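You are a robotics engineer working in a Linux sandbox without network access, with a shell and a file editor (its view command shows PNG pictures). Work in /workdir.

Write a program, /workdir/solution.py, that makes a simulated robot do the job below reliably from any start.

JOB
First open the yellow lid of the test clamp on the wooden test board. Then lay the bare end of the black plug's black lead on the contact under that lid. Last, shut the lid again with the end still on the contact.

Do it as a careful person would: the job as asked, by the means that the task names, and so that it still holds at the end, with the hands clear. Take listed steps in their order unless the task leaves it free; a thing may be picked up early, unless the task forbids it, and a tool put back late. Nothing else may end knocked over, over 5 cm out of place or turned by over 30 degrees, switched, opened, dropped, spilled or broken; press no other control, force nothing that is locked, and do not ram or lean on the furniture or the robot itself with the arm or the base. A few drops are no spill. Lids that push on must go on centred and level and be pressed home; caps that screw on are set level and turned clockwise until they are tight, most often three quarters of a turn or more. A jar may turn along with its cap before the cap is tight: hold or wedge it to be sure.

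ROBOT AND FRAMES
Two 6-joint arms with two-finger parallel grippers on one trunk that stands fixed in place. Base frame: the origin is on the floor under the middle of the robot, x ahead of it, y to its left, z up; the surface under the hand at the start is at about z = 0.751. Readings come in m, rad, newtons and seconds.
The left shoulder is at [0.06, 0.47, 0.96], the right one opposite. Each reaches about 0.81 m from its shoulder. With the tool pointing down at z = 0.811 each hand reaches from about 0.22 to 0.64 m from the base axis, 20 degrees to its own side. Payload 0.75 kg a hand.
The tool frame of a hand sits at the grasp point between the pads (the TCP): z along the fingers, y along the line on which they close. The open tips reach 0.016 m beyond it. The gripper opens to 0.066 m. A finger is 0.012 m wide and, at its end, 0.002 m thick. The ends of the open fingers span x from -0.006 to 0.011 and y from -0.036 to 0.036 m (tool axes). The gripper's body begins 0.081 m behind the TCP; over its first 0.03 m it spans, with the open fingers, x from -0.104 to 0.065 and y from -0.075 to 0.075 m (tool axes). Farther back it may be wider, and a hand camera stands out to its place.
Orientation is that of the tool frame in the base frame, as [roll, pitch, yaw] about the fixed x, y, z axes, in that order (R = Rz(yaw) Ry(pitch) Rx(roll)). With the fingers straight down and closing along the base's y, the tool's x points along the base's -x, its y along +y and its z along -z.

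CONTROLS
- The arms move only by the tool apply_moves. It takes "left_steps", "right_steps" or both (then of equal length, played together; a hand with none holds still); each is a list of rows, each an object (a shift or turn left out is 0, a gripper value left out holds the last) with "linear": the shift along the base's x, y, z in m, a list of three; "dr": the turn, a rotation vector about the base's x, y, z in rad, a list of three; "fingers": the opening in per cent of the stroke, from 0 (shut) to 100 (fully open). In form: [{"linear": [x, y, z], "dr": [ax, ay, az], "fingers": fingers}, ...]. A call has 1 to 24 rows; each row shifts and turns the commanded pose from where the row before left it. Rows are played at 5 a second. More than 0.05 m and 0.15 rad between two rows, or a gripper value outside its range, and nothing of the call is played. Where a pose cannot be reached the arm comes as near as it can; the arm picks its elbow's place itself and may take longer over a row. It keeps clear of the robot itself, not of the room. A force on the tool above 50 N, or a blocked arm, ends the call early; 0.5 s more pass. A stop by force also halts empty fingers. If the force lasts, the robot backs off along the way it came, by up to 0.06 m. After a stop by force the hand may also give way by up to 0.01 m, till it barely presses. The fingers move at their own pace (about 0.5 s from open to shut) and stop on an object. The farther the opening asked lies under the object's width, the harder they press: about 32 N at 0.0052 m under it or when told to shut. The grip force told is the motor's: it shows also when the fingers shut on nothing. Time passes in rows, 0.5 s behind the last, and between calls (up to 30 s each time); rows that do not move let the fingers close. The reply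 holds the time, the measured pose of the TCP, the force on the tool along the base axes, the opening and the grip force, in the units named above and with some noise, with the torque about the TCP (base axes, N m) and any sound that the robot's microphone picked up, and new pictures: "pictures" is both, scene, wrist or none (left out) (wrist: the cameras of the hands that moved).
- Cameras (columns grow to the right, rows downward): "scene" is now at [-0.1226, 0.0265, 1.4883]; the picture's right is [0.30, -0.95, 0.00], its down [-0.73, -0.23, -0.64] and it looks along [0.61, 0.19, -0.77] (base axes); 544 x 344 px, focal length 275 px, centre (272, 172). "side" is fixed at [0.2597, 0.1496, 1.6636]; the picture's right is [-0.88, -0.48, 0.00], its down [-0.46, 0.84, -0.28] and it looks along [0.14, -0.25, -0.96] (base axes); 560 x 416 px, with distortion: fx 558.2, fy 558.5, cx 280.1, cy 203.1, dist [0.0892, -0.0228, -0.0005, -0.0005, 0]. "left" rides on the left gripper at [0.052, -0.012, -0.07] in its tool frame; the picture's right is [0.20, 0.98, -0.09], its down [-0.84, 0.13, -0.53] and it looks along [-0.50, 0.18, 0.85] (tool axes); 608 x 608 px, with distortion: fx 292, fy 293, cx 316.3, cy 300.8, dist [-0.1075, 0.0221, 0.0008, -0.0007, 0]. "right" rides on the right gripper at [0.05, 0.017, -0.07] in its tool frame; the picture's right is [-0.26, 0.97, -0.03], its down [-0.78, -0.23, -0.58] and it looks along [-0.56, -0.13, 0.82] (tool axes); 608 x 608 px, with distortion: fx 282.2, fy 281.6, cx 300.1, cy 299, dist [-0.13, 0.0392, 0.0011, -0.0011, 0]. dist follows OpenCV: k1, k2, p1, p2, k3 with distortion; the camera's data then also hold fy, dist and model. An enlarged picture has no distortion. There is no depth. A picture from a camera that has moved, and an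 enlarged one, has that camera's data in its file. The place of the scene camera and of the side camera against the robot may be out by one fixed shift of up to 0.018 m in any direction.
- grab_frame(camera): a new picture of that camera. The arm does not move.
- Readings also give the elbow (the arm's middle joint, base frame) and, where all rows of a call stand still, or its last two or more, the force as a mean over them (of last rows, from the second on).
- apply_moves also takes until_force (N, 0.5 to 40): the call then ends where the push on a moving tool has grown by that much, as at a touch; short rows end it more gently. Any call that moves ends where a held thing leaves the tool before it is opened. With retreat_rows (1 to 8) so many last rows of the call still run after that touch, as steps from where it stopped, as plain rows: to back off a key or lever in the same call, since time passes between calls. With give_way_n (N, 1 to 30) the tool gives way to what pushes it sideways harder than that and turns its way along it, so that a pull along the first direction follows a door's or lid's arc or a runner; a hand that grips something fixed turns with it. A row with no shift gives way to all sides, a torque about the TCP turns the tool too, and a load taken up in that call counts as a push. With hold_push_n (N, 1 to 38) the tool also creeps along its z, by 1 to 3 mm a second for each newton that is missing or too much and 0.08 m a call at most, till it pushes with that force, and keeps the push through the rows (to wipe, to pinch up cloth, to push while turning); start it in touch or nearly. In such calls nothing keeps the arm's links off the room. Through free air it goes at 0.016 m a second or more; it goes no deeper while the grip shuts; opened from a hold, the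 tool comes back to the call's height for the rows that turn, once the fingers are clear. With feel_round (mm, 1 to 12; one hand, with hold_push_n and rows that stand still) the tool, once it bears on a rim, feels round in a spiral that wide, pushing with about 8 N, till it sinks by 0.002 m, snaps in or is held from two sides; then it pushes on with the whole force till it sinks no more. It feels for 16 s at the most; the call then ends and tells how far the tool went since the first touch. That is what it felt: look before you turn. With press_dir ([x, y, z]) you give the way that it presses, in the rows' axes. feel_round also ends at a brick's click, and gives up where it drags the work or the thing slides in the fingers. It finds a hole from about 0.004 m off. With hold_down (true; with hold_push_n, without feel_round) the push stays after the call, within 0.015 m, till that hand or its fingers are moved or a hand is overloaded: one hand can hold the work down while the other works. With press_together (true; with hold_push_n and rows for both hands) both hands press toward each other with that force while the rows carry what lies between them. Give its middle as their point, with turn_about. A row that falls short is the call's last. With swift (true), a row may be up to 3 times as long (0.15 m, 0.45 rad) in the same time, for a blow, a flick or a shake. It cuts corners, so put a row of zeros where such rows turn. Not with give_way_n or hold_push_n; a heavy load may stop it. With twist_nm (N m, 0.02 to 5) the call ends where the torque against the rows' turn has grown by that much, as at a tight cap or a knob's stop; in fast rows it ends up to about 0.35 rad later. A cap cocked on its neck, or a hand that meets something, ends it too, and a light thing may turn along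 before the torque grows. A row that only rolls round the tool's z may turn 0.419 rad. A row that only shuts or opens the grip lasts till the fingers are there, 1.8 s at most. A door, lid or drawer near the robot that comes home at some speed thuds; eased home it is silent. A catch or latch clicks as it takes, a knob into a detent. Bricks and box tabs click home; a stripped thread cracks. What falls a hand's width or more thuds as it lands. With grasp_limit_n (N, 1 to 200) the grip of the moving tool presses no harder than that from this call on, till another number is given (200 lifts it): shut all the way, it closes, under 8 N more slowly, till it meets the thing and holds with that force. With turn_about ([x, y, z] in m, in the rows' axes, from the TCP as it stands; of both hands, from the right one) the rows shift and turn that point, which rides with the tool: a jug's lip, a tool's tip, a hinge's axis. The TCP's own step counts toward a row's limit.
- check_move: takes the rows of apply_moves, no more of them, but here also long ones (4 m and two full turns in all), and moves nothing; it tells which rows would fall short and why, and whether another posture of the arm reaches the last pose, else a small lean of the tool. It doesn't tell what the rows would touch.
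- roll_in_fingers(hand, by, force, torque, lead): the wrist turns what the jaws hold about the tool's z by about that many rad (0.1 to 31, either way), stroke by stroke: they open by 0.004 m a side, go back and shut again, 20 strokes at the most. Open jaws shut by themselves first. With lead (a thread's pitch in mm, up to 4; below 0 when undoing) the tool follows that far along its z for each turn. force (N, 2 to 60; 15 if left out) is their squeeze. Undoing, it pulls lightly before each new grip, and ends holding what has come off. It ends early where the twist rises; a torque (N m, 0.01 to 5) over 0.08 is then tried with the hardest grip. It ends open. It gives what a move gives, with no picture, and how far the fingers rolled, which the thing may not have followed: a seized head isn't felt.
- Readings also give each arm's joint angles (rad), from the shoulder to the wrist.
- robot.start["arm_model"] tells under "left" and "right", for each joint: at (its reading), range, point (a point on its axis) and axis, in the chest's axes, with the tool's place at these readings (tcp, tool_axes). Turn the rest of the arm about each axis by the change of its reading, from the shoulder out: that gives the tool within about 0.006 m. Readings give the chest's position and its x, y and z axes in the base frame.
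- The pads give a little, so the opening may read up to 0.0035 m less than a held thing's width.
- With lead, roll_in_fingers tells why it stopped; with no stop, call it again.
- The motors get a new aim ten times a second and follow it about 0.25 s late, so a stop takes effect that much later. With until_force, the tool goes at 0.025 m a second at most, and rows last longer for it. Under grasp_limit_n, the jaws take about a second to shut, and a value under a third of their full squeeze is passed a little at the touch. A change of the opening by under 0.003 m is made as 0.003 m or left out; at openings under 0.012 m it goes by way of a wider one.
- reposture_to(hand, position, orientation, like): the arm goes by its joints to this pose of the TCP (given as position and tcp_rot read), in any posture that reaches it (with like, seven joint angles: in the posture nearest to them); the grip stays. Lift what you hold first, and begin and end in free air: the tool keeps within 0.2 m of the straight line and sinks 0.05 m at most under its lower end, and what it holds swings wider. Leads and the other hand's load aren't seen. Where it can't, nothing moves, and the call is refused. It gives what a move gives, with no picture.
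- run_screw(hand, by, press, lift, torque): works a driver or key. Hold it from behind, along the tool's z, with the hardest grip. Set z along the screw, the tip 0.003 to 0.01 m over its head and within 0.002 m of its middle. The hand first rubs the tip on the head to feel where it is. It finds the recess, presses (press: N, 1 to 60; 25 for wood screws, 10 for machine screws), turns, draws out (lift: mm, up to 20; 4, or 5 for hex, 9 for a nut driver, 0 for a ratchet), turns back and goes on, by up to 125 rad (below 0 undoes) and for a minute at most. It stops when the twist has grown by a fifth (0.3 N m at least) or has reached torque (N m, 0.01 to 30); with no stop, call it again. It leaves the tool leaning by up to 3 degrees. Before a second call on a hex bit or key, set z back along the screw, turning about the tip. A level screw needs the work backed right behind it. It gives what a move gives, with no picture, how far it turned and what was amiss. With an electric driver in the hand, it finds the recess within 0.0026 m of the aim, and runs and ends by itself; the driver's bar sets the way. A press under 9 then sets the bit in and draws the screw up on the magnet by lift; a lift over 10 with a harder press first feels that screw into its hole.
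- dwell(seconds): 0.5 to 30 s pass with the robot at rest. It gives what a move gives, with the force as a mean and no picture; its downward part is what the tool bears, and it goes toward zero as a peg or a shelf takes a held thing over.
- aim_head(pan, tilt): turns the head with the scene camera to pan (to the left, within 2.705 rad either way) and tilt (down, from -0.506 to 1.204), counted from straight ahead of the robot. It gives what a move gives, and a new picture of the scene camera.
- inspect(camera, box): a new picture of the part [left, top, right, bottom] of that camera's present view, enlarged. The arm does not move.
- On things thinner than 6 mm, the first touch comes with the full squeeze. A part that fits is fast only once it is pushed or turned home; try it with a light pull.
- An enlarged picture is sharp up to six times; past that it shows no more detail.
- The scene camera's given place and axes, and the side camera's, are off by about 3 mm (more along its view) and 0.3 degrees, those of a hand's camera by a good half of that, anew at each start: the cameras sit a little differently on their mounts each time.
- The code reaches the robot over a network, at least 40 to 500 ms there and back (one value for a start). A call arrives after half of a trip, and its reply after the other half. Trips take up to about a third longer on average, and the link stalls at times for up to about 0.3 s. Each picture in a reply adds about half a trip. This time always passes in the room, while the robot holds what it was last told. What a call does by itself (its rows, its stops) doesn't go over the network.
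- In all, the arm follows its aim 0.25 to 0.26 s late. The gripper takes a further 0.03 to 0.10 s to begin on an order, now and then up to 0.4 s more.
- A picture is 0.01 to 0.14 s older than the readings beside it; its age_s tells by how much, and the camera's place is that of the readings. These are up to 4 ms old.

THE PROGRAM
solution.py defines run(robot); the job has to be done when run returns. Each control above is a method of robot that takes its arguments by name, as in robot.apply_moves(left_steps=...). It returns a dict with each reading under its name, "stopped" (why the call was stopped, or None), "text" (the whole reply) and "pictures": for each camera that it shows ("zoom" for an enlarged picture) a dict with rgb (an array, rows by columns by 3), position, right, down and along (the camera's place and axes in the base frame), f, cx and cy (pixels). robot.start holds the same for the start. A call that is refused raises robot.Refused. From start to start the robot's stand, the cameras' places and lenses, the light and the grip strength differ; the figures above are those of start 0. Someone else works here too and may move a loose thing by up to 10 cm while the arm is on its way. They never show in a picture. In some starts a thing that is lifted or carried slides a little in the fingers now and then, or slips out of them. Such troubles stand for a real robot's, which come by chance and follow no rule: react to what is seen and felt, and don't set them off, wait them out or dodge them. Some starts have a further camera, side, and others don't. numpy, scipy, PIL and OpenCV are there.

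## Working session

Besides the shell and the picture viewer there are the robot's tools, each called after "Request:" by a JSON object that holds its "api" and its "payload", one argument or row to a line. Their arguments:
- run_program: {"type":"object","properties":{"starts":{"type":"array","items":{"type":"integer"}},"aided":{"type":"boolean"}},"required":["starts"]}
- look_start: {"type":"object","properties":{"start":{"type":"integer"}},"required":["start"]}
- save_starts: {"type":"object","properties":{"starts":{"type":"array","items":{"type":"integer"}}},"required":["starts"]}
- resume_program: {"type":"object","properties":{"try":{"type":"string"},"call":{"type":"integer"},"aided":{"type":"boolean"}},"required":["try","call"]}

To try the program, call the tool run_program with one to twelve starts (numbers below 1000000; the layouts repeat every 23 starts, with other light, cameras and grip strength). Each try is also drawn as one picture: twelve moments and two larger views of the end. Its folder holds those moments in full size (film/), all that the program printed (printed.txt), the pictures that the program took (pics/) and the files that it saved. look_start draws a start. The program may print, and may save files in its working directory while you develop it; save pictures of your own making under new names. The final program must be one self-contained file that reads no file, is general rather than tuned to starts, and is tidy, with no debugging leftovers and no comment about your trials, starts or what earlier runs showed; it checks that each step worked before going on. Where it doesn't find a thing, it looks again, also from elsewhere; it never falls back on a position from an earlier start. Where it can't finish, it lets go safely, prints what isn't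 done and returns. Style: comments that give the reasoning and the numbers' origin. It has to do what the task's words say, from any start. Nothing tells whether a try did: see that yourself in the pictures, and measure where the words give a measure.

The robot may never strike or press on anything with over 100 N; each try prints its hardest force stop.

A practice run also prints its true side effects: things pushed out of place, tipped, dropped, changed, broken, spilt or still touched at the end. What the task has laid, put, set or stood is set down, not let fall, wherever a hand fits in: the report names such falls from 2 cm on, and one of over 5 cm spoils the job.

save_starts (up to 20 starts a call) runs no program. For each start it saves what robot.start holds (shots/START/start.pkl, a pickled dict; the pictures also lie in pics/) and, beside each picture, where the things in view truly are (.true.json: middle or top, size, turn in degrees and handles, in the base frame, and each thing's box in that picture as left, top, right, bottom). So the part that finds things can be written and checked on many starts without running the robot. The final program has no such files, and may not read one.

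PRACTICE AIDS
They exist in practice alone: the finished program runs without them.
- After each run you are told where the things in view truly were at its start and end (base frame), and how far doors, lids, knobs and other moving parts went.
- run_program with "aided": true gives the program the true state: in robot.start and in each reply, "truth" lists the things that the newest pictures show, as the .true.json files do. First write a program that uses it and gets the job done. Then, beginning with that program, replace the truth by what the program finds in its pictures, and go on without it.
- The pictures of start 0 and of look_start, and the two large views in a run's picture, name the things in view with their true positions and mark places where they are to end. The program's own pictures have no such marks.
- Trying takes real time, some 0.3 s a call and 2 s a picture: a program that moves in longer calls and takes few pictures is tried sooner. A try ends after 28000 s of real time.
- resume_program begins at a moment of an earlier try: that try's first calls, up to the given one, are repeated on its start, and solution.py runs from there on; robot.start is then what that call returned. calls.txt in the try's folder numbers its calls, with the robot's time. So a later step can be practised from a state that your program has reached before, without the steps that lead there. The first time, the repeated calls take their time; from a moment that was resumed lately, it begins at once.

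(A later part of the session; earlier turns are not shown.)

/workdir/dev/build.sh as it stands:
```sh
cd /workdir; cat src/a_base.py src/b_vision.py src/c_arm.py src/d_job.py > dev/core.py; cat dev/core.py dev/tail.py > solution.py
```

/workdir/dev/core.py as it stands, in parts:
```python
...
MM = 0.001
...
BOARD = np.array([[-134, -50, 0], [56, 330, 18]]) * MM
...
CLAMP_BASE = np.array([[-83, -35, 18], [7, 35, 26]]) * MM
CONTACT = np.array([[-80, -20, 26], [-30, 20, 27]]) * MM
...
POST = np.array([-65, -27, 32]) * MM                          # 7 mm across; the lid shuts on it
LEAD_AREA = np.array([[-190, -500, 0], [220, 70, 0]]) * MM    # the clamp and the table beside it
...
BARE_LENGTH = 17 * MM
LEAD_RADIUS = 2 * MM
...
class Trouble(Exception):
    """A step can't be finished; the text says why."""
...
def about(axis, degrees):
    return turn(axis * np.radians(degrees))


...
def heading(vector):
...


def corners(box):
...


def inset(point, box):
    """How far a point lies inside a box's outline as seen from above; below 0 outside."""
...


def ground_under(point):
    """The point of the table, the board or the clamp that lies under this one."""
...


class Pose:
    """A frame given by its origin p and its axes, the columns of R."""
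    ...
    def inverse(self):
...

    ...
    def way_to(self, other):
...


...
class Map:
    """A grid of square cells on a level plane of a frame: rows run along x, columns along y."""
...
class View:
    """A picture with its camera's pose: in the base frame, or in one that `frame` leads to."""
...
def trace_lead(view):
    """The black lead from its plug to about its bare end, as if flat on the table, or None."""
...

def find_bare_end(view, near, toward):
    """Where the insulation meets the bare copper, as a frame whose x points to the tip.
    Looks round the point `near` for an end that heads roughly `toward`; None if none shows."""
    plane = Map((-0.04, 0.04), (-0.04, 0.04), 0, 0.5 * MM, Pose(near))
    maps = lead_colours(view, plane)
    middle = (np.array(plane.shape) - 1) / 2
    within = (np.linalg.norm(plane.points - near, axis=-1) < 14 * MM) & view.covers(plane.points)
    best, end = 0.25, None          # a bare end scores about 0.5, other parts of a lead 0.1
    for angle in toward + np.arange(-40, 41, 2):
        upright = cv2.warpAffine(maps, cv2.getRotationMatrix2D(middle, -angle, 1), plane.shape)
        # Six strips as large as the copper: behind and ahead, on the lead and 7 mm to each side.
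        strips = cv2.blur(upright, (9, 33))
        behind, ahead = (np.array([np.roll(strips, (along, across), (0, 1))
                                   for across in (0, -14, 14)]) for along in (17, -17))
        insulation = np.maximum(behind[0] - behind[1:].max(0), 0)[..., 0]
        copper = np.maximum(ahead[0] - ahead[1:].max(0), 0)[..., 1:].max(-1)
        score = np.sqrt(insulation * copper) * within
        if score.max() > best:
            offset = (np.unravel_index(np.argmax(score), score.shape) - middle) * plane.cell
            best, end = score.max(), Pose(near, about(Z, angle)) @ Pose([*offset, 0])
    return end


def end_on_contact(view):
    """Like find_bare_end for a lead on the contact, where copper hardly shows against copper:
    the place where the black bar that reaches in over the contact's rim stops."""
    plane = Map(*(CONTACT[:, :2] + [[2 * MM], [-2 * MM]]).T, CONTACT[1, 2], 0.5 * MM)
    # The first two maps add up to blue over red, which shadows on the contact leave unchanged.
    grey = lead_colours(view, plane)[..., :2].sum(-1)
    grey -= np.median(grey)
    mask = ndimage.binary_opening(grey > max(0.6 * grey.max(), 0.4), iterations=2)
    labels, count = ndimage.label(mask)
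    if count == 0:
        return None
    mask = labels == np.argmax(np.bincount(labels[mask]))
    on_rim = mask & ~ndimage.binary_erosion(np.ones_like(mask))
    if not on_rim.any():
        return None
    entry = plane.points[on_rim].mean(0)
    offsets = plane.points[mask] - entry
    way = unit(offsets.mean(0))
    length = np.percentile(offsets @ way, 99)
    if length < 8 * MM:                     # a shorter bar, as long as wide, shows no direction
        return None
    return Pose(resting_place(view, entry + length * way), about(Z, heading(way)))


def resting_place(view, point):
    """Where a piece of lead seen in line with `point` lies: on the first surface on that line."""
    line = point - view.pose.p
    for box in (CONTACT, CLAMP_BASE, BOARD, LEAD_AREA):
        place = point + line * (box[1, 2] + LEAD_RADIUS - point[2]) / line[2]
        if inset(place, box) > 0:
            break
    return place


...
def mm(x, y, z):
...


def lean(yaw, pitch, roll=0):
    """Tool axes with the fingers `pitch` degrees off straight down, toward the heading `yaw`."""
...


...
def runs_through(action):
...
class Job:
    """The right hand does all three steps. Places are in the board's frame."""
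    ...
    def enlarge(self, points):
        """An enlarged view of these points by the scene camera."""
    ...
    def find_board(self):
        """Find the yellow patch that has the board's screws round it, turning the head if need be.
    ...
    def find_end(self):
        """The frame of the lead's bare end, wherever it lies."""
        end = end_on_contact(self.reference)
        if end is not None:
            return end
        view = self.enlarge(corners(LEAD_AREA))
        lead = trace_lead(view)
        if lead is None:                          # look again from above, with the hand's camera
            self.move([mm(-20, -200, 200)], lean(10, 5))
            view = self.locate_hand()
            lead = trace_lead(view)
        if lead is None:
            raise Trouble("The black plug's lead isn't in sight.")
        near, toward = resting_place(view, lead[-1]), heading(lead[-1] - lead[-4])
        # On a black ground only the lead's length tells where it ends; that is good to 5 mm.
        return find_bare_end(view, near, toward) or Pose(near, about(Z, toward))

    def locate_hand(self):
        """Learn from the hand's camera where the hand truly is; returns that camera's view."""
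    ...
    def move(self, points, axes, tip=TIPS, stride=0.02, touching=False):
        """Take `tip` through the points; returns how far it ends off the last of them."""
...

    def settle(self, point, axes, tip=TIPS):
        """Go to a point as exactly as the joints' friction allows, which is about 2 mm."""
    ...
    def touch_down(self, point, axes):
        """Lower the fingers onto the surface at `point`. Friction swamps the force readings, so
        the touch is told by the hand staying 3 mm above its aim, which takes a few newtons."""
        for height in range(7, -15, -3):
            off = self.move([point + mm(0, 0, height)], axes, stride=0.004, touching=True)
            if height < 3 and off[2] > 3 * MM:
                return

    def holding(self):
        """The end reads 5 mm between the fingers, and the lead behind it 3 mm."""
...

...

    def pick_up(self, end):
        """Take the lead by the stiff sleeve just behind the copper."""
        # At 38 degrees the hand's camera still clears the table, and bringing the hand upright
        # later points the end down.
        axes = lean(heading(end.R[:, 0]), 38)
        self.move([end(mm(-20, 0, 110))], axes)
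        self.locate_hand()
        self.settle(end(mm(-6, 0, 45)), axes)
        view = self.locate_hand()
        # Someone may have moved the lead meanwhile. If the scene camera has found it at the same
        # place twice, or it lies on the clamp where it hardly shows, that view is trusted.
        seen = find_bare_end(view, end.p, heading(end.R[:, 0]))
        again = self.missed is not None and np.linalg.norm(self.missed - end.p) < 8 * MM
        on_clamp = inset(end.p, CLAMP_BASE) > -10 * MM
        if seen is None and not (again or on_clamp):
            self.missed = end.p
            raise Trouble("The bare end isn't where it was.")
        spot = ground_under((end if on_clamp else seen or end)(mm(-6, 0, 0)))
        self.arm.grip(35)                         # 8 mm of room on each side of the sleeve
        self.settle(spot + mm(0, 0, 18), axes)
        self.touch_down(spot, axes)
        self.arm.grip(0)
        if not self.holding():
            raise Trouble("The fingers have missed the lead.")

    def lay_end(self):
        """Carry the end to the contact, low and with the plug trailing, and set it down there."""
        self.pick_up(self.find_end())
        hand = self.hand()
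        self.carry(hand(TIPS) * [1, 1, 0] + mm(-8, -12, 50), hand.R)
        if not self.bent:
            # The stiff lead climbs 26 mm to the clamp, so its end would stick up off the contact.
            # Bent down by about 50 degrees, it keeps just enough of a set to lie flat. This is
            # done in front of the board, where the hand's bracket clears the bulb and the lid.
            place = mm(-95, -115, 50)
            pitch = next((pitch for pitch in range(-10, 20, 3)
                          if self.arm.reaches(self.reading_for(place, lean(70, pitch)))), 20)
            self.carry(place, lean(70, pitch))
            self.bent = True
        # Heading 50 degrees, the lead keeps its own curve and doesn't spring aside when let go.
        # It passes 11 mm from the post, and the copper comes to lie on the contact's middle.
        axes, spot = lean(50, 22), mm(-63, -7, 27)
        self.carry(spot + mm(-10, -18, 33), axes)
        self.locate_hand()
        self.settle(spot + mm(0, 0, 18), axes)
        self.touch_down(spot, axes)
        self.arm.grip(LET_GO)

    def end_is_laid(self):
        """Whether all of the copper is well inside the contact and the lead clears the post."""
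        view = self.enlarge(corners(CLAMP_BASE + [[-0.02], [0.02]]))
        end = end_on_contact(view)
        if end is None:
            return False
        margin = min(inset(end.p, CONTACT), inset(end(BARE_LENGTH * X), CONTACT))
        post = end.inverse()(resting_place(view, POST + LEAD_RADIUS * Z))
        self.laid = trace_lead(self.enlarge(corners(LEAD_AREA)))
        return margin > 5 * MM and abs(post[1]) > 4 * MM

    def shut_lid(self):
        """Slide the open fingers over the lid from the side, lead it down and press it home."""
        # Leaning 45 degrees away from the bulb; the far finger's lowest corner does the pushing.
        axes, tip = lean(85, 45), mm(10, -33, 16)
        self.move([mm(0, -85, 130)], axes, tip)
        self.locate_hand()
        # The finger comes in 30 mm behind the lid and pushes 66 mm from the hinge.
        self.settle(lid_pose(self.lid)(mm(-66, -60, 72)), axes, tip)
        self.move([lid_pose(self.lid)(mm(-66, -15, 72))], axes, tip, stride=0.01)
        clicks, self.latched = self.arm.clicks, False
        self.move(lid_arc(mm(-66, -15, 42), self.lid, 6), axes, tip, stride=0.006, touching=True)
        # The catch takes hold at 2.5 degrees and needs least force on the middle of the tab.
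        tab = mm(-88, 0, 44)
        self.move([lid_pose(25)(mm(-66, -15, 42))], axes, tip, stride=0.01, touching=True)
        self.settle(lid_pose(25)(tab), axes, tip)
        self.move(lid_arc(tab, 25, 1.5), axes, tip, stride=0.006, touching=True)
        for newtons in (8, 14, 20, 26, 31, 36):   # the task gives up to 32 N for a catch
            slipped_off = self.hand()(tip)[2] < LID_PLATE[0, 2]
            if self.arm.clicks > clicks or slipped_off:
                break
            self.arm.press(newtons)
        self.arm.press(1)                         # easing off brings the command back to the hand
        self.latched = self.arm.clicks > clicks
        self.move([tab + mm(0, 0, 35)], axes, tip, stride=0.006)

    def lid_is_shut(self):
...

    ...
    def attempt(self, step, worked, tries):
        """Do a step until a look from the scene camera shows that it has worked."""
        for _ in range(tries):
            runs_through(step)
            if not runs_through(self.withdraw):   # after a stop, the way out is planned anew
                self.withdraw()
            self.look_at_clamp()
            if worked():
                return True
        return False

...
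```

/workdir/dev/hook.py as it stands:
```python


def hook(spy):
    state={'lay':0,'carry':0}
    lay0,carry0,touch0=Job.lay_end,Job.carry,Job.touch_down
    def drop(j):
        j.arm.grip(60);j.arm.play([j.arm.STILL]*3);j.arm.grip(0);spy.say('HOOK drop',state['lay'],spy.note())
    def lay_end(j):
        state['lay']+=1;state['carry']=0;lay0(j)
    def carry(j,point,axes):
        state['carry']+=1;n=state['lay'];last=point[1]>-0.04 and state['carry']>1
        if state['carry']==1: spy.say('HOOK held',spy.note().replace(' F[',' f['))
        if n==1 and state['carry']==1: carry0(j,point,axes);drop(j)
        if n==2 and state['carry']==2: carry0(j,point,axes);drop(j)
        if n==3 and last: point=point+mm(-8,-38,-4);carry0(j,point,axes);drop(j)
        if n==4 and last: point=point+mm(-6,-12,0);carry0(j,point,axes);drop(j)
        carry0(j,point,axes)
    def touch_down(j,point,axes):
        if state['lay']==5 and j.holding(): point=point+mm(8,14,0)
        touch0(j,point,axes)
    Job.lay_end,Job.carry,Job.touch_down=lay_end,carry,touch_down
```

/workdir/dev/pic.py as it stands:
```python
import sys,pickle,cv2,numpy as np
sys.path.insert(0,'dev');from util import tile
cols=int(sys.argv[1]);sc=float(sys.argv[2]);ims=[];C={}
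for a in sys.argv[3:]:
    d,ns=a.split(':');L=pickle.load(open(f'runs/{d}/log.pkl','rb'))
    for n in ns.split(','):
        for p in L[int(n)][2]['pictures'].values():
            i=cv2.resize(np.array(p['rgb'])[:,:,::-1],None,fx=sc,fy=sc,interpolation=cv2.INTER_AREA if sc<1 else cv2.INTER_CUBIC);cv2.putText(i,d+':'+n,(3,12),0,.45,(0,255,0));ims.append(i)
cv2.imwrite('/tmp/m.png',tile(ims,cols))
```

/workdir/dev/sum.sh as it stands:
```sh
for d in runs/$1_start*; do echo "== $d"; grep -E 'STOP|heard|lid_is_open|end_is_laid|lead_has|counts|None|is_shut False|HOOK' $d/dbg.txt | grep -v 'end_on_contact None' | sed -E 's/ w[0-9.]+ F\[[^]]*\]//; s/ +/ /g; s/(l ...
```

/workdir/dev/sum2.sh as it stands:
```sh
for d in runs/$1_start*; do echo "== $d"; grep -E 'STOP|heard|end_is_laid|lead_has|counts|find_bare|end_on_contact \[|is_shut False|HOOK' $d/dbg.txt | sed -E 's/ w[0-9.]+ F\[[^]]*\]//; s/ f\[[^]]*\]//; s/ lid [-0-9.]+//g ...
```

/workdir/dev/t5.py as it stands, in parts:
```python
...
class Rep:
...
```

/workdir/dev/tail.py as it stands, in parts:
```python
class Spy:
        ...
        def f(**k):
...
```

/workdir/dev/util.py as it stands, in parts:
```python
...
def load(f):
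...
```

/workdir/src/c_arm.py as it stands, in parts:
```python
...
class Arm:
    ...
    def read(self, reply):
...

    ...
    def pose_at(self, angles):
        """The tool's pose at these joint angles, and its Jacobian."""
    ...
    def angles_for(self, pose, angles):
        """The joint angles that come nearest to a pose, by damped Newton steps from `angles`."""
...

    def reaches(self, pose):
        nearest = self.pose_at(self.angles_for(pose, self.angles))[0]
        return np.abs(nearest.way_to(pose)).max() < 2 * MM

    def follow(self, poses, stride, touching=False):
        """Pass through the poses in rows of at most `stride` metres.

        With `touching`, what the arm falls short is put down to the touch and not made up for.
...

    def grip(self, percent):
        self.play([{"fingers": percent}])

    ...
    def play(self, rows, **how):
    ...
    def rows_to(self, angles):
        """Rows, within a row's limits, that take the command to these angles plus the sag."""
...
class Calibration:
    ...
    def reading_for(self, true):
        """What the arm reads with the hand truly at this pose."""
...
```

```bash
cd /workdir && cat > dev/mv.py <<'EOF'
import sys,pickle,re,numpy as np
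np.set_printoptions(suppress=True,linewidth=170)
d='runs/'+sys.argv[1];F={f[0]:f for f in pickle.load(open(d+'/fol.pkl','rb'))}
for rng in sys.argv[2:]:
  lo,hi=map(int,rng.split('-'))
  for line in open(d+'/dbg.txt'):
    m=re.match(r'#(\d+) move (.*) w[0-9]',line)
    if m and lo<=int(m[1])<=hi: f=F[int(m[1])];print(m[1],re.sub(' +',' ',m[2]),'q',f[3][3:].round(2),'want',f[5][3:].round(2))
EOF
python dev/mv.py 019_start112 128-135 145-158 191-200; python - <<'EOF'
import pickle
m=pickle.load(open('/workdir/runs/019_start112/log.pkl','rb'))[0][2]['arm_model']['right'];print(m['range'])
EOF
```

```text
128 [-112. -101. 50.] off [ 0.4 -1.2 2.6] q [ 2.82  0.18 -2.84] want [ 2.8   0.18 -2.81]
129 [-73. -25. 60.] off [-30.8 -59.1 -8.8] q [ 2.55  0.04 -2.51] want [-0.06  0.5   0.23]
131 [-63. -7. 45.] off [-26.9 -68.1 2. ] q [ 2.59  0.03 -2.55] want [-0.06  0.52  0.23]
132 [-63. -7. 45.] off [ -7.3 -48.9 0.2] q [ 3.03 -0.14 -2.94] want [-0.06  0.52  0.23]
133 [-63. -7. 45.] off [ -5.6 -63.2 -8.6] q [ 2.96 -0.03 -2.9 ] want [ 3.05 -0.52 -2.91]
134 [-61. -56. 7.] off [ 6.3 -43.9 10.6] q [ 2.97  0.35 -2.99] want [ 0.44 -0.02 -0.38]
135 [-61. -56. 4.] off [ 5.9 -44.4 9.7] q [ 2.97  0.36 -3.  ] want [ 0.33 -0.03 -0.27]
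145 [ -67. -112. 112.] off [0.7 1.3 1. ] q [-0.39  0.14  0.55] want [-0.49  0.13  0.66]
147 [ -57. -103. 47.] off [5.1 2.8 3.7] q [-2.56  0.1   2.73] want [-2.56  0.11  2.72]
148 [ -57. -103. 47.] off [-2.5 -1.9 -2.1] q [-2.56  0.11  2.73] want [-2.56  0.11  2.72]
149 [ -57. -103. 47.] off [-0.7 -0.8 -0.9] q [-2.53  0.1   2.7 ] want [-2.56  0.11  2.72]
152 [ -56. -101. 18.] off [-0.3 0.8 -0.5] q [-2.77  0.18  2.94] want [-2.77  0.18  2.94]
153 [ -56. -101. 7.] off [-1. 0.8 0.1] q [-2.83  0.21  3.  ] want [-2.82  0.21  3.  ]
154 [ -56. -101. 4.] off [-0.6 1.3 0.3] q [-2.84  0.22  3.01] want [-2.83  0.22  3.01]
155 [ -56. -101. 1.] off [-0.4 1.6 2.9] q [-2.85  0.22  3.03] want [-2.84  0.23  3.02]
156 [ -56. -101. -2.] off [-0.2 1.7 5.8] q [-2.85  0.23  3.03] want [-2.85  0.24  3.03]
158 [ -51. -101. 7.] off [ 1.5 2.8 11.6] q [-2.85  0.21  3.03] want [-2.83  0.23  3.01]
192 [ -54. -114. 50.] off [ 0.5 -0.2 2.1] q [-2.55  0.11  2.73] want [-2.55  0.11  2.73]
193 [-73. -25. 60.] off [ 17.2 -79.1 -10.4] q [-2.01  0.06  2.18] want [-0.05  0.49  0.22]
195 [-63. -7. 45.] off [ 7.3 -132.8 -3.2] q [-2.91  0.27  3.05] want [-0.06  0.5   0.23]
196 [-63. -7. 45.] off [ 7.4 -144.1 -2. ] q [-2.91  0.33  3.05] want [-0.05  0.53  0.22]
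197 [-63. -7. 45.] off [ 8.4 -154.1 -0.6] q [-2.89  0.38  3.05] want [-0.06  0.5   0.23]
199 [ -55. -161. 7.] off [ 14.4 -26.4 56.6] q [-2.95  0.5   3.05] want [-2.95  0.52  3.05]
200 [ -55. -161. 4.] off [ 16.3 -25.3 61.2] q [-2.93  0.51  3.05] want [-2.95  0.53  3.05]
[[-3.05433, 3.05433], [-1.81514, 1.22173], [0.0, 0.0], [0.03491, 3.10669], [-3.05433, 3.05433], [-1.8326, 2.19911], [-3.05433, 3.05433]]
```

```bash
cd /workdir && python - <<'EOF'
p='src/c_arm.py';s=open(p).read()
s=s.replace('''    def reaches(self, pose):
        nearest = self.pose_at(self.angles_for(pose, self.angles))[0]
        return np.abs(nearest.way_to(pose)).max() < 2 * MM
''','''    def reaches(self, pose):
        """Whether the arm gets there with its wrist bent by 10 degrees or more. A straighter wrist
        whirls the forearm round and may wind it up to its limit, 3.05 rad."""
        angles = self.angles_for(pose, self.angles)
        off = np.abs(self.pose_at(angles)[0].way_to(pose)).max()
        return off < 2 * MM and angles[4] > 0.17 and abs(angles[3]) < 2.3
''')
open(p,'w').write(s)

p='src/b_vision.py';s=open(p).read()
s=s.replace("plane = Map((-0.04, 0.04), (-0.04, 0.04), 0, 0.5 * MM, Pose(near))","plane = Map((-0.045, 0.045), (-0.045, 0.045), 0, 0.5 * MM, Pose(near))")
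s=s.replace("def find_bare_end(view, near, toward):","def find_bare_end(view, near, toward, radius):")
s=s.replace("axis=-1) < 14 * MM) & view.covers","axis=-1) < radius) & view.covers")
s=s.rstrip('\n')+'''


def crossing(view, point, other_view, other_point):
    """The place on the line of sight to `point` that is nearest to another view's line of sight."""
    lines = np.c_[point - view.pose.p, other_point - other_view.pose.p]
    return point + lines[:, 0] * np.linalg.lstsq(lines, other_point - point, rcond=None)[0][0]


'''
open(p,'w').write(s)

p='src/d_job.py';s=open(p).read()
s=s.replace("find_bare_end(view, near, toward) or","find_bare_end(view, near, toward, 14 * MM) or")
a=s.index("    def pick_up(self, end):");b=s.index("    def lay_end(self):")
s=s[:a]+'''    def lean_for(self, end):
        """Tool axes for taking the end: along it, or as little askew as the wrist allows."""
        for skew in sorted(range(-35, 36, 5), key=abs):
            # At 38 degrees the hand's camera still clears the table, and bringing the hand
            # upright later points the end down.
            axes = lean(heading(end.R[:, 0]) + skew, 38)
            if all(self.arm.reaches(self.reading_for(end(point), axes))
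                   for point in (mm(-20, 0, 110), mm(-6, 0, 50), mm(-6, 0, -5))):
                return axes
        raise Trouble("The bare end is out of reach.")

    def look_closely(self, end):
        """The end as the hand's camera sees it now; someone may have moved the lead meanwhile."""
        view = self.locate_hand()
        if inset(end.p, CONTACT) > 0:             # copper hardly shows on copper
            return end
        seen = find_bare_end(view, end.p, heading(end.R[:, 0]), 22 * MM)
        if seen is None:
            # Glare can hide it. If the scene camera has found it here twice, that is trusted.
            if self.missed is not None and np.linalg.norm(self.missed - end.p) < 8 * MM:
                return end
            self.missed = end.p
            raise Trouble("The bare end isn't where it was.")
        if np.linalg.norm(seen.p - end.p) > 7 * MM:
            # The two cameras agree within 4 mm, unless an edge of the board props the end up.
            place = crossing(view, seen.p, self.reference, end.p)
            if inset(place, BOARD) > -25 * MM and 0 < place[2] < 35 * MM:
                seen.p = place
        return seen

    def pick_up(self, end):
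        """Take the lead by the stiff sleeve just behind the copper."""
        axes = self.lean_for(end)
        self.move([end(mm(-20, 0, 110))], axes)
        self.locate_hand()
        self.settle(end(mm(-6, 0, 45)), axes)
        sleeve = self.look_closely(end)(mm(-6, 0, -LEAD_RADIUS))
        self.arm.grip(38)                         # 9 mm of room on each side of the sleeve
        self.settle(sleeve + mm(0, 0, 18), axes)
        if sleeve[2] - ground_under(sleeve)[2] < 6 * MM:
            self.touch_down(ground_under(sleeve), axes)
        else:
            self.move([sleeve], axes, stride=0.004, touching=True)
        self.arm.grip(0)
        if not self.holding():
            raise Trouble("The fingers have missed the lead.")

'''+s[b:]
s=s.replace('''            runs_through(step)
            if not runs''','''            smooth = runs_through(step)
            if not runs''').replace("            if worked():\n","            if smooth and worked():\n")
s=s.replace('''"""Do a step until a look from the scene camera shows that it has worked."""''','''"""Do a step until it runs through and the scene camera shows that it has worked."""''')
s=s.replace('''lead it down and press it home."""
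''','''lead it down and press it home."""
        if self.lid_is_shut():
            return
''')
open(p,'w').write(s)
EOF
sh dev/build.sh; sed -i "s/if n==1 and state\['carry'\]==1: carry0(j,point,axes);drop(j)/pass/; s/state={'lay':0/state={'lay':1/" dev/hook.py; cat dev/core.py dev/hook.py dev/tail.py > solution.py; sed -i 's/is_shut False|//; s/|counts|find/|find/' dev/sum2.sh; sed -i 's/lid_is_open|end/lid_is_open True|end/; s/is_shut False/is_shut False lid [0-9][.]/' dev/sum.sh
```

```text
(no output)
```

Request:
{"api": "run_program", "payload": {
  "starts": [112,113,94],
  "aided": true
}}

```text
start 112: the program ran to its end; ended at 365 s after 169 calls; force stops 4, the hardest at 65 N; side effects: none; picture: runs/020_start112/film.png
truly, at the start (base frame, m): test clamp lid middle [0.416, -0.072, 0.802], turned to 15.8 degrees (shut 0.0, open 100.0); black lead end middle [0.51, -0.215, 0.756], turned 15.0 degrees; test clamp contact top [0.4, -0.071, 0.781], turned -96.0 degrees; blackened bulb middle [0.428, 0.037, 0.843], turned -96.0 degrees; black plug lead middle [0.422, -0.289, 0.757]; black plug middle [0.373, -0.411, 0.761], turned 174.0 degrees; breaker switch middle [0.437, 0.207, 0.824], turned to -28.0 degrees (shut -28.0, open 28.0); white lead end middle [0.466, 0.311, 0.756], turned -104.0 degrees; white plug middle [0.414, 0.359, 0.761], turned 174.0 degrees
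truly, at the end (base frame, m): test clamp lid middle [0.413, -0.072, 0.792], turned to 0.6 degrees (shut 0.0, open 100.0); black lead end middle [0.397, -0.068, 0.783], turned 41.0 degrees; test clamp contact top [0.4, -0.071, 0.781], turned -96.0 degrees; black plug middle [0.36, -0.303, 0.761], turned -164.0 degrees; breaker switch middle [0.437, 0.207, 0.824], turned to -28.0 degrees (shut -28.0, open 28.0); black plug lead middle [0.353, -0.172, 0.768]; white plug middle [0.414, 0.359, 0.761], turned 174.0 degrees; white plug lead middle [0.462, 0.428, 0.757]; white lead end middle [0.466, 0.311, 0.756], turned -104.0 degrees
truly, parts that move: test clamp lid turns from 0 (shut) to 100 (open) degrees: 15.8 at the start, 0.1 to 95.4 on the way, 0.6 at the end; breaker switch turns from -28 (shut) to 28 (open) degrees: -28 at the start, -28 to -28 on the way, -28 at the end
The lead has slipped out of the fingers.
The right arm stopped in row 1 (right hand): the force on the tool passed its limit at 65 N (the readings are from after the stop); the commanded pose is now the measured one
The right arm stopped in row 1 (right hand): the force on the tool passed its limit at 65 N (the readings are from after the stop); the commanded pose is now the measured one
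The right arm stopped in row 1 (right hand): the force on the tool passed its limit at 50 N (the readings are from after the stop); the commanded pose is now the measured one
The right arm stopped in row 1 (right hand): the force on the tool passed its limit at 55 N (the readings are from after the stop); the commanded pose is now the measured one
Done: the lid is shut, with the bare end on the contact under it.

start 113: the program ran to its end; ended at 392 s after 185 calls; force stops 0; side effects: none; picture: runs/020_start113/film.png
truly, at the start (base frame, m): test clamp lid middle [0.482, -0.002, 0.803], turned to 13.2 degrees (shut 0.0, open 100.0); black lead end middle [0.599, -0.127, 0.759], turned 24.0 degrees; test clamp contact top [0.466, -0.003, 0.784], turned -86.0 degrees; blackened bulb middle [0.476, 0.108, 0.846], turned -86.0 degrees; breaker switch middle [0.458, 0.278, 0.826], turned to -28.0 degrees (shut -28.0, open 28.0); black plug lead middle [0.524, -0.215, 0.76]; black plug middle [0.496, -0.342, 0.764], turned -176.0 degrees; white plug middle [0.411, 0.424, 0.764], turned -176.0 degrees
truly, at the end (base frame, m): test clamp lid middle [0.535, 0.002, 0.828], turned to 100.0 degrees (shut 0.0, open 100.0); black lead end middle [0.462, 0.002, 0.786], turned 53.0 degrees; test clamp contact top [0.466, -0.003, 0.784], turned -86.0 degrees; black plug middle [0.471, -0.232, 0.764], turned -149.0 degrees; breaker switch middle [0.458, 0.278, 0.826], turned to -28.0 degrees (shut -28.0, open 28.0); black plug lead middle [0.436, -0.108, 0.77]; white plug middle [0.411, 0.424, 0.764], turned -176.0 degrees; blackened bulb middle [0.476, 0.108, 0.846], turned -86.0 degrees; white plug lead middle [0.447, 0.5, 0.76]
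truly, parts that move: test clamp lid turns from 0 (shut) to 100 (open) degrees: 13.2 at the start, 13.2 to 100 on the way, 100 at the end; breaker switch turns from -28 (shut) to 28 (open) degrees: -28 at the start, -28 to -28 on the way, -28 at the end
The lead has slipped out of the fingers.
The lead has slipped out of the fingers.
The lead has slipped out of the fingers.
The bare end is out of reach.
The fingers have missed the lead.
The bare end doesn't come to lie on the contact. Not done: laying the bare end on the contact, shutting the lid on it.

start 94: the program ran to its end; ended at 304 s after 154 calls; force stops 0; side effects: none; picture: runs/020_start94/film.png
truly, at the start (base frame, m): test clamp lid middle [0.423, -0.024, 0.791], turned to 18.6 degrees (shut 0.0, open 100.0); black lead end middle [0.532, -0.155, 0.743], turned 22.0 degrees; test clamp contact top [0.405, -0.024, 0.768], turned -89.0 degrees; blackened bulb middle [0.42, 0.086, 0.83], turned -89.0 degrees; breaker switch middle [0.409, 0.256, 0.811], turned to -28.0 degrees (shut -28.0, open 28.0); black plug lead middle [0.454, -0.239, 0.744]; black plug middle [0.42, -0.365, 0.748], turned -179.0 degrees; white lead end middle [0.425, 0.362, 0.743], turned -97.0 degrees; white plug middle [0.368, 0.404, 0.748], turned -179.0 degrees; white plug lead middle [0.408, 0.478, 0.744]
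truly, at the end (base frame, m): test clamp lid middle [0.418, -0.024, 0.778], turned to 0.0 degrees (shut 0.0, open 100.0); black lead end middle [0.4, -0.03, 0.77], turned 44.0 degrees; test clamp contact top [0.405, -0.024, 0.768], turned -89.0 degrees; black plug middle [0.399, -0.26, 0.748], turned -145.0 degrees; breaker switch middle [0.409, 0.256, 0.811], turned to -28.0 degrees (shut -28.0, open 28.0); black plug lead middle [0.365, -0.136, 0.754]; white plug middle [0.368, 0.404, 0.748], turned -179.0 degrees; white lead end middle [0.425, 0.362, 0.743], turned -97.0 degrees; white plug lead middle [0.408, 0.478, 0.744]; blackened bulb middle [0.42, 0.086, 0.83], turned -89.0 degrees
truly, parts that move: test clamp lid turns from 0 (shut) to 100 (open) degrees: 18.6 at the start, 0 to 97.1 on the way, 0 at the end; breaker switch turns from -28 (shut) to 28 (open) degrees: -28 at the start, -28 to -28 on the way, -28 at the end
The lead has slipped out of the fingers.
The lead has slipped out of the fingers.
The lead has slipped out of the fingers.
The right arm stopped in row 3 (right hand): the held thing left the tool; the commanded pose is now the measured one
Done: the lid is shut, with the bare end on the contact under it.
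```

```bash
cd /workdir && sh dev/sum2.sh 020
```

```text
== runs/020_start112
#23 bare [65 -134 2] 16;#27 bare [66 -133 2] 14;#33 held w5.2 end [71 -135 2] 18 1 rear 2;#38 drop 2 end [-85 -96 3] 60 8 rear 4;#45 bare [-88 -99 2] 56;#49 bare [-88 -95 2] 56;#55 STOP stopped in row 1 (right hand): the force on the tool passed its limit at 65 N (the readings are from after the stop); the commanded pose is now the measured one;#65 bare [-92 -97 2] 62;#70 bare [-92 -93 2] 62;#76 STOP stopped in row 1 (right hand): the force on the tool passed its limit at 65 N (the readings are from after the stop); the commanded pose is now the measured one;#82 bare [-101 -98 2] 65;#86 bare [-100 -94 2] 65;#93 STOP stopped in row 1 (right hand): the force on the tool passed its limit at 50 N (the readings are from after the stop); the commanded pose is now the measured one;#103 bare [-84 -83 2] 65;#107 bare [-84 -79 2] 65;#113 STOP stopped in row 1 (right hand): the force on the tool passed its limit at 55 N (the readings are from after the stop); the commanded pose is now the measured one;#123 bare [-85 -79 2] 66;#127 bare [-85 -75 2] 64;#133 held w5.2 end [-79 -78 3] 69 6 rear 4;#148 onc [-61 0 29] 49;#149 laid True end [-59 2 29] 47 0 rear 29;#161 heard click;#169 lead_has_stayed True end [-59 2 29] 47 0 rear 29;
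== runs/020_start113
#24 bare [65 -134 2] 19;#28 bare [67 -134 2] 21;#34 held w5.3 end [66 -128 2] 23 1 rear 2;#39 drop 2 end [-83 -93 3] 60 8 rear 4;#46 bare [-85 -97 2] 57;#50 bare [-84 -93 2] 55;#56 held w5.3 end [-89 -91 3] 58 4 rear 3;#62 drop 3 end [-80 -51 20] 52 8 rear 19;#69 bare [-67 -54 2] 47;#73 bare [-66 -33 2] 55;#78 held w5.3 end [-85 -49 20] 54 5 rear 19;#83 drop 4 end [-76 -24 29] 50 9 rear 28;#90 bare [-77 -32 20] 45;#94 bare [-83 -35 20] 51;#100 held w7.6 end [-74 -25 29] 48 7 rear 28;#114 onc [-64 9 29] 118;#115 laid False end [-44 22 29] 49 6 rear 31;#115 onc [-75 -3 29] -169;#120 onc [-63 13 29] 105;#135 onc [-54 20 29] 74;#145 held w2.5 end [-50 28 29] 73 6 rear 31;#159 onc [-55 8 29] 48;#160 laid False end [-53 11 29] 48 2 rear 29;#160 onc [-55 8 29] 48;#170 held w5.3 end [-51 11 29] 48 2 rear 29;#184 onc [-61 2 29] 49;#185 laid False end [-59 5 29] 49 1 rear 29;
== runs/020_start94
#22 bare [65 -134 2] 17;#26 bare [67 -134 2] 19;#32 held w5.2 end [74 -136 2] 17 0 rear 2;#37 drop 2 end [-83 -95 3] 60 8 rear 4;#44 bare [-86 -97 2] 58;#48 bare [-86 -93 2] 58;#54 held w5.3 end [-86 -93 3] 64 5 rear 3;#60 drop 3 end [-76 -53 21] 52 8 rear 20;#67 bare [-66 -55 2] 48;#71 bare [-54 -42 2] 50;#75 held w5.3 end [-73 -54 20] 33 6 rear 19;#80 drop 4 end [-73 -29 29] 51 6 rear 28;#87 bare [-79 -35 28] 46;#91 bare [-84 -41 28] 52;#97 held w5.6 end [-70 -26 29] 49 4 rear 28;#98 STOP stopped in row 3 (right hand): the held thing left the tool; the commanded pose is now the measured one;#104 bare [-77 -32 28] 49;#110 bare [-84 -41 28] 51;#118 held w5.5 end [-68 -25 29] 41 3 rear 29;#134 onc [-63 -7 29] 49;#135 laid True end [-60 -7 30] 43 2 rear 30;#146 heard click;#154 lead_has_stayed True end [-60 -6 29] 43 0 rear 29;
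```

```bash
cd /workdir && python dev/mv.py 020_start112 51-58 109-112 129-133 | cut -c1-90; python - <<'EOF'
import pickle
L=pickle.load(open('/workdir/runs/020_start112/log.pkl','rb'))
for i in (52,53,54,55,75,76,112,113,132,133): r=L[i][2];print(i,r['right_force'],r['right_wrist_torque'],r['right_gripper_width'],r['right_position'],round(r['time'],1))
EOF
ls runs/020_start112/film; grep -E '^(54|55|75|76|93|113) ' runs/020_start112/calls.txt | tr '\n' ' '; python dev/pic.py 3 0.6 020_start112:49 020_start113:114,135
```

```text
51 [ -91. -100. 20.] off [ 1.4 -0. 0.2] q [ 2.07  0.33 -2.42] want [ 2.07  0.33 -2.42]
52 [ -91. -100. 7.] off [-0.1 1.1 0.3] q [ 2.19  0.36 -2.54] want [ 2.17  0.35 -2.52]
53 [ -91. -100. 4.] off [0. 1.1 1.4] q [ 2.2   0.36 -2.56] want [ 2.19  0.36 -2.54]
54 [ -91. -100. 1.] off [0.8 1. 4.3] q [ 2.22  0.36 -2.58] want [ 2.21  0.36 -2.57]
56 [-96. -96. 7.] off [ 4. 2. 10.3] q [ 2.18  0.36 -2.55] want [ 2.18  0.37 -2.55]
57 [-96. -96. 4.] off [4.2 2.8 9.6] q [ 2.22  0.37 -2.59] want [ 2.2   0.37 -2.57]
58 [-96. -96. 1.] off [3.5 2.1 8.5] q [ 2.23  0.38 -2.6 ] want [ 2.22  0.38 -2.59]
109 [-86. -85. 20.] off [ 0.1 -1. -0. ] q [ 2.    0.31 -2.34] want [ 2.03  0.31 -2.35]
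110 [-86. -85. 7.] off [-0.4 1. 1. ] q [ 2.14  0.32 -2.46] want [ 2.13  0.32 -2.46]
111 [-86. -85. 4.] off [0. 1.7 1.2] q [ 2.17  0.32 -2.49] want [ 2.15  0.33 -2.49]
112 [-86. -85. 1.] off [0.5 1.8 4. ] q [ 2.17  0.33 -2.5 ] want [ 2.18  0.33 -2.51]
129 [-88. -81. 20.] off [ 1.9 -0.8 1.2] q [ 2.05  0.3  -2.36] want [ 2.05  0.3  -2.36]
130 [-88. -81. 7.] off [-1.4 0.9 -1. ] q [ 2.14  0.32 -2.45] want [ 2.15  0.32 -2.47]
131 [-88. -81. 4.] off [-0.9 1.2 1.2] q [ 2.15  0.32 -2.47] want [ 2.17  0.33 -2.49]
132 [-88. -81. 1.] off [-0.3 1.4 4.3] q [ 2.17  0.32 -2.48] want [ 2.19  0.33 -2.51]
52 [-5.0, -4.3, 8.2] [-0.45, 0.03, -0.07] 0.0256 [0.3532, -0.177, 0.7746] 115.7
53 [-6.8, -4.6, 10.8] [-0.49, 0.02, -0.09] 0.0256 [0.3533, -0.177, 0.7726] 117.1
54 [-10.8, -14.5, 19.8] [-0.5, 0.36, 0.22] 0.026 [0.354, -0.1772, 0.7725] 118.5
55 [-1.9, -1.9, 5.0] [-0.46, 0.09, -0.21] 0.0052 [0.3487, -0.1734, 0.7726] 119.6
75 [-10.1, -14.6, 22.7] [-0.57, 0.45, 0.34] 0.0264 [0.3514, -0.1759, 0.7723] 160.2
76 [0.2, 1.2, -0.5] [0.19, -0.03, 0.16] 0.0174 [0.3468, -0.1726, 0.7732] 161.2
112 [-12.3, -13.6, 19.9] [-0.67, 0.12, -0.15] 0.0246 [0.3603, -0.1615, 0.7725] 237.0
113 [0.5, 0.1, -0.1] [-0.07, -0.02, -0.01] 0.0066 [0.3566, -0.158, 0.7728] 238.2
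132 [-13.8, -14.5, 23.5] [-0.81, -0.01, -0.31] 0.024 [0.3583, -0.1576, 0.7727] 278.3
133 [-7.9, -11.6, 15.3] [-0.49, 0.01, -0.1] 0.0052 [0.3626, -0.1596, 0.7727] 279.9
00_0s.png
01_14s.png
02_43s.png
03_64s.png
04_86s.png
05_107s.png
06_135s.png
07_164s.png
08_213s.png
09_252s.png
10_317s.png
11_365s.png
54 118.5 s apply_moves 55 119.6 s apply_moves 75 160.2 s apply_moves 76 161.2 s apply_moves 93 197.8 s apply_moves 113 238.2 s apply_moves 
```

View /tmp/m.png

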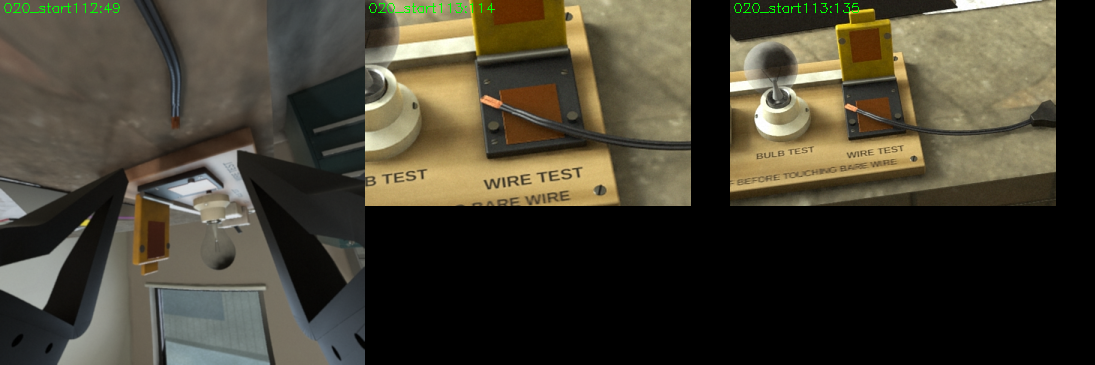

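```bash
cd /workdir && python - <<'EOF'
p='src/c_arm.py';s=open(p).read()
s=s.replace('''    def grip(self, percent):''','''    def relax(self):
        """Stop pushing without moving: with no joint led either way, friction holds the arm."""
        self.wanted, self.lead = self.angles, np.zeros(6)
        self.play(self.rows_to(self.angles))

    def grip(self, percent):''')
open(p,'w').write(s)

p='src/b_vision.py';s=open(p).read()
a=s.index("    mask = labels == np.argmax");b=s.index("def resting_place")
s=s[:a]+'''    bar = plane.points[labels == np.argmax(np.bincount(labels[mask]))]
    middle = bar.mean(0)
    way = np.linalg.svd(bar - middle, full_matrices=False)[2][0]
    way = way if way @ (X + Y) > 0 else -way            # the lead comes in from the front right
    first, last = np.percentile((bar - middle) @ way, [1, 99])
    if last - first < 11 * MM:              # a shorter bar, 7 mm wide, shows no sure direction
        return None
    return Pose(resting_place(view, middle + last * way), about(Z, heading(way)))


'''+s[b:]
open(p,'w').write(s)

p='src/d_job.py';s=open(p).read()
s=s.replace('''            if height < 3 and off[2] > 3 * MM:
                return
''','''            if height < 3 and off[2] > 3 * MM:
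                break
        self.arm.relax()                          # a finger that presses would drag the hand aside
''')
s=s.replace('''        return find_bare_end(view, near, toward, 14 * MM) or Pose(near, about(Z, toward))
''','''        end = find_bare_end(view, near, toward, 14 * MM) or Pose(near, about(Z, toward))
        return Pose(resting_place(view, end.p), end.R)
''')
s=s.replace('''        if inset(end.p, CONTACT) > 0:             # copper hardly shows on copper
''','''        if inset(end.p, CLAMP_BASE) > -5 * MM:    # at this low angle the clamp mirrors too much
''')
a=s.index("    def end_is_laid(self):");b=s.index("    def shut_lid(self):")
s=s[:a]+'''    def end_is_laid(self):
        """Whether the copper lies on the contact, near its middle, and the lead clears the post."""
        view = self.enlarge(corners(CLAMP_BASE + [[-0.02], [0.02]]))
        end = end_on_contact(view)
        if end is None:
            return False
        self.laid = trace_lead(self.enlarge(corners(LEAD_AREA)))
        # The end is laid to about 5 mm; 14 mm off the middle its root is still 6 mm from the rim.
        central = np.linalg.norm(end.p - CONTACT.mean(0)) < 14 * MM
        post = end.inverse()(resting_place(view, POST + LEAD_RADIUS * Z))
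        return central and inset(end(BARE_LENGTH * X), CONTACT) > 0 and abs(post[1]) > 4 * MM

'''+s[b:]
open(p,'w').write(s)
EOF
sh dev/build.sh; cat dev/core.py dev/hook.py dev/tail.py > solution.py
cat > dev/t6.py <<'EOF'
# end_on_contact against truth on all logged laid views
import sys,glob;sys.path.insert(0,'dev')
from t5 import *
for d in sorted(glob.glob('runs/014*')+glob.glob('runs/020*')):
    L=pickle.load(open(d+'/log.pkl','rb'));r=Rep(L);j=Job(r);j.find_board();o=[]
    import re
    for line in open(d+'/dbg.txt'):
        m=re.match(r'#(\d+) end_is_laid.* end \[(.*?)\] (\d+)',line)
        if not m: continue
        v=View(L[int(m[1])-1][2]['pictures']['zoom'],j.board.inverse());e=end_on_contact(v)
        t=np.array(m[2].split(),float);o.append('%s %d'%((e.p/MM-t)[:2].round(),heading(e.R[:,0])-int(m[3])) if e else None)
    print(d[-3:],*o,end='; ')
EOF
python dev/t6.py
```

```text
100 [-1. -3.] -3; 101 [-1. -3.] -2; 102 [-1. -2.] -2; 104 [-1. -2.] -3; 105 [-1. -3.] -4; 106 [-1. -1.] 0; 107 [-1. -2.] -2; t92 [-2. -3.] -2; t94 [-2. -1.] -3; t96 [-1. -2.] -3; t98 [-1. -2.] -5; t99 [-0. -2.] -4; 112 [-1. -2.] 0; 113 [-2. -4.] 5 [-2. -3.] 0 [-2. -3.] 0; t94 [-2. -1.] -6; 
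```

Request:
{"api": "run_program", "payload": {
  "starts": [112,113],
  "aided": true
}}

```text
start 112: the program ran to its end; ended at 379 s after 170 calls; force stops 0; side effects: none; picture: runs/021_start112/film.png
truly, at the start (base frame, m): test clamp lid middle [0.416, -0.072, 0.802], turned to 15.8 degrees (shut 0.0, open 100.0); black lead end middle [0.51, -0.215, 0.756], turned 15.0 degrees; test clamp contact top [0.4, -0.071, 0.781], turned -96.0 degrees; blackened bulb middle [0.428, 0.037, 0.843], turned -96.0 degrees; black plug lead middle [0.422, -0.289, 0.757]; black plug middle [0.373, -0.411, 0.761], turned 174.0 degrees; breaker switch middle [0.437, 0.207, 0.824], turned to -28.0 degrees (shut -28.0, open 28.0); white lead end middle [0.466, 0.311, 0.756], turned -104.0 degrees; white plug middle [0.414, 0.359, 0.761], turned 174.0 degrees
truly, at the end (base frame, m): test clamp lid middle [0.412, -0.072, 0.792], turned to 0.4 degrees (shut 0.0, open 100.0); black lead end middle [0.394, -0.074, 0.783], turned 31.0 degrees; test clamp contact top [0.4, -0.071, 0.781], turned -96.0 degrees; black plug middle [0.346, -0.303, 0.761], turned -171.0 degrees; breaker switch middle [0.437, 0.207, 0.824], turned to -28.0 degrees (shut -28.0, open 28.0); black plug lead middle [0.347, -0.172, 0.766]; white plug middle [0.414, 0.359, 0.761], turned 174.0 degrees; white plug lead middle [0.462, 0.428, 0.757]; white lead end middle [0.466, 0.311, 0.756], turned -104.0 degrees
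truly, parts that move: test clamp lid turns from 0 (shut) to 100 (open) degrees: 15.8 at the start, 0.1 to 95.6 on the way, 0.4 at the end; breaker switch turns from -28 (shut) to 28 (open) degrees: -28 at the start, -28 to -28 on the way, -28 at the end
The lead has slipped out of the fingers.
The lead has slipped out of the fingers.
The lead has slipped out of the fingers.
The fingers have missed the lead.
The fingers have missed the lead.
Done: the lid is shut, with the bare end on the contact under it.

start 113: the program ran to its end; ended at 344 s after 159 calls; force stops 0; side effects: none; picture: runs/021_start113/film.png
truly, at the start (base frame, m): test clamp lid middle [0.482, -0.002, 0.803], turned to 13.2 degrees (shut 0.0, open 100.0); black lead end middle [0.599, -0.127, 0.759], turned 24.0 degrees; test clamp contact top [0.466, -0.003, 0.784], turned -86.0 degrees; blackened bulb middle [0.476, 0.108, 0.846], turned -86.0 degrees; breaker switch middle [0.458, 0.278, 0.826], turned to -28.0 degrees (shut -28.0, open 28.0); black plug lead middle [0.524, -0.215, 0.76]; black plug middle [0.496, -0.342, 0.764], turned -176.0 degrees; white plug middle [0.411, 0.424, 0.764], turned -176.0 degrees
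truly, at the end (base frame, m): test clamp lid middle [0.479, -0.002, 0.794], turned to 0.1 degrees (shut 0.0, open 100.0); black lead end middle [0.46, -0.003, 0.786], turned 39.0 degrees; test clamp contact top [0.466, -0.003, 0.784], turned -86.0 degrees; black plug middle [0.44, -0.238, 0.764], turned -165.0 degrees; breaker switch middle [0.458, 0.278, 0.826], turned to -28.0 degrees (shut -28.0, open 28.0); black plug lead middle [0.426, -0.107, 0.77]; white plug middle [0.411, 0.424, 0.764], turned -176.0 degrees; blackened bulb middle [0.476, 0.108, 0.846], turned -86.0 degrees; white plug lead middle [0.447, 0.5, 0.76]
truly, parts that move: test clamp lid turns from 0 (shut) to 100 (open) degrees: 13.2 at the start, 0.1 to 97.9 on the way, 0.1 at the end; breaker switch turns from -28 (shut) to 28 (open) degrees: -28 at the start, -28 to -28 on the way, -28 at the end
The lead has slipped out of the fingers.
The lead has slipped out of the fingers.
The lead has slipped out of the fingers.
The fingers have missed the lead.
Done: the lid is shut, with the bare end on the contact under it.
```

```bash
cd /workdir && sh dev/sum2.sh 021
```

```text
== runs/021_start112
#22 bare [66 -134 2] 17;#26 bare [66 -133 2] 13;#33 held w5.2 end [70 -129 3] 21 1 rear 3;#38 drop 2 end [-88 -98 3] 61 7 rear 4;#45 bare [-90 -101 2] 58;#49 bare [-89 -96 2] 58;#56 held w5.4 end [-88 -97 3] 75 3 rear 3;#62 drop 3 end [-77 -49 21] 52 7 rear 20;#69 bare [-79 -51 20] 47;#73 bare [-59 -36 2] 43;#77 held w5.2 end [-80 -51 20] 41 4 rear 19;#82 drop 4 end [-73 -28 30] 51 7 rear 28;#89 bare [-81 -7 20] 104;#107 bare [-87 -31 28] 44;#122 heard thud, thud;#124 bare [-72 -159 2] 26;#128 bare [-69 -155 2] 20;#135 held w5.8 end [-72 -157 7] 22 30 rear 11;#150 onc [-60 -6 29] 36;#151 laid True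 end [-61 -4 31] 38 20 rear 32;#162 heard click;#170 lead_has_stayed True end [-61 -4 29] 37 3 rear 29;
== runs/021_start113
#23 bare [66 -134 2] 19;#27 bare [67 -134 2] 21;#34 held w5.3 end [67 -131 2] 21 1 rear 2;#39 drop 2 end [-82 -96 3] 59 6 rear 3;#46 bare [-83 -99 2] 56;#51 bare [-83 -95 2] 56;#58 held w5.3 end [-82 -96 2] 57 4 rear 3;#64 drop 3 end [-81 -50 20] 52 7 rear 19;#71 bare [-68 -54 2] 46;#75 bare [-66 -32 2] 54;#79 held w5.3 end [-84 -49 20] 51 9 rear 18;#84 drop 4 end [-76 -21 29] 50 9 rear 28;#91 bare [-77 -30 20] 44;#110 heard thud, thud;#112 bare [-23 -97 2] 0;#116 bare [-24 -96 2] -4;#123 held w6.0 end [-25 -89 7] 1 35 rear 10;#138 onc [-61 -2 29] 39;#139 laid True end [-61 -1 32] 36 23 rear 33;#151 heard click;#159 lead_has_stayed True end [-61 0 29] 35 1 rear 29;
```

```bash
cd /workdir && for r in "112 8[9]|9[0-9]|1[01][0-9]|12[0-2]" "113 9[1-9]|10[0-9]|110"; do set -- $r; grep -E "^#($2) (grip|move)" runs/021_start$1/dbg.txt | sed -E 's/ lid [0-9.]+//; s/ +/ /g; s/ rear.*//; s/ off \[[^]]*\]//' | grep -B1 -A1 'grip w[0-9]\.\|grip w1' | grep -v '^--'; done; grep -h 'HOOK drop' runs/021_*/dbg.txt | grep -o ' w[0-9.-]*' | tr '\n' ' '; python dev/pic.py 2 1.0 021_start112:88,106 021_start113:90
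```

```text
#99 move [-80. -13. 25.] w24.0 F[ 2 -5 16] end [-74 -28 29] 51 1
#101 grip w0.0 F[ 9 5 -4] end [-84 -30 28] 51 11
#102 move [-73. -38. 66.] w0.0 F[12 10 -9] end [-85 -30 28] 50 14
#116 move [-86. -35. 19.] w25.6 F[-13 -15 18] end [-85 -30 28] 50 14
#118 grip w9.2 F[0 0 1] end [-81 -31 29] 49 12
#119 move [-106. -52. 58.] w5.2 F[ 9 11 -10] end [-100 -49 66] 40 10
#104 move [-82. -35. 18.] w25.5 F[-16 -19 17] end [-76 -21 29] 50 9
#106 grip w12.2 F[3 1 0] end [-76 -21 29] 50 8
#107 move [-105. -54. 59.] w5.3 F[11 11 -9] end [-94 -40 69] 44 8
 w0.0  w0.0  w0.0  w0.0  w0.0  w0.0 
```

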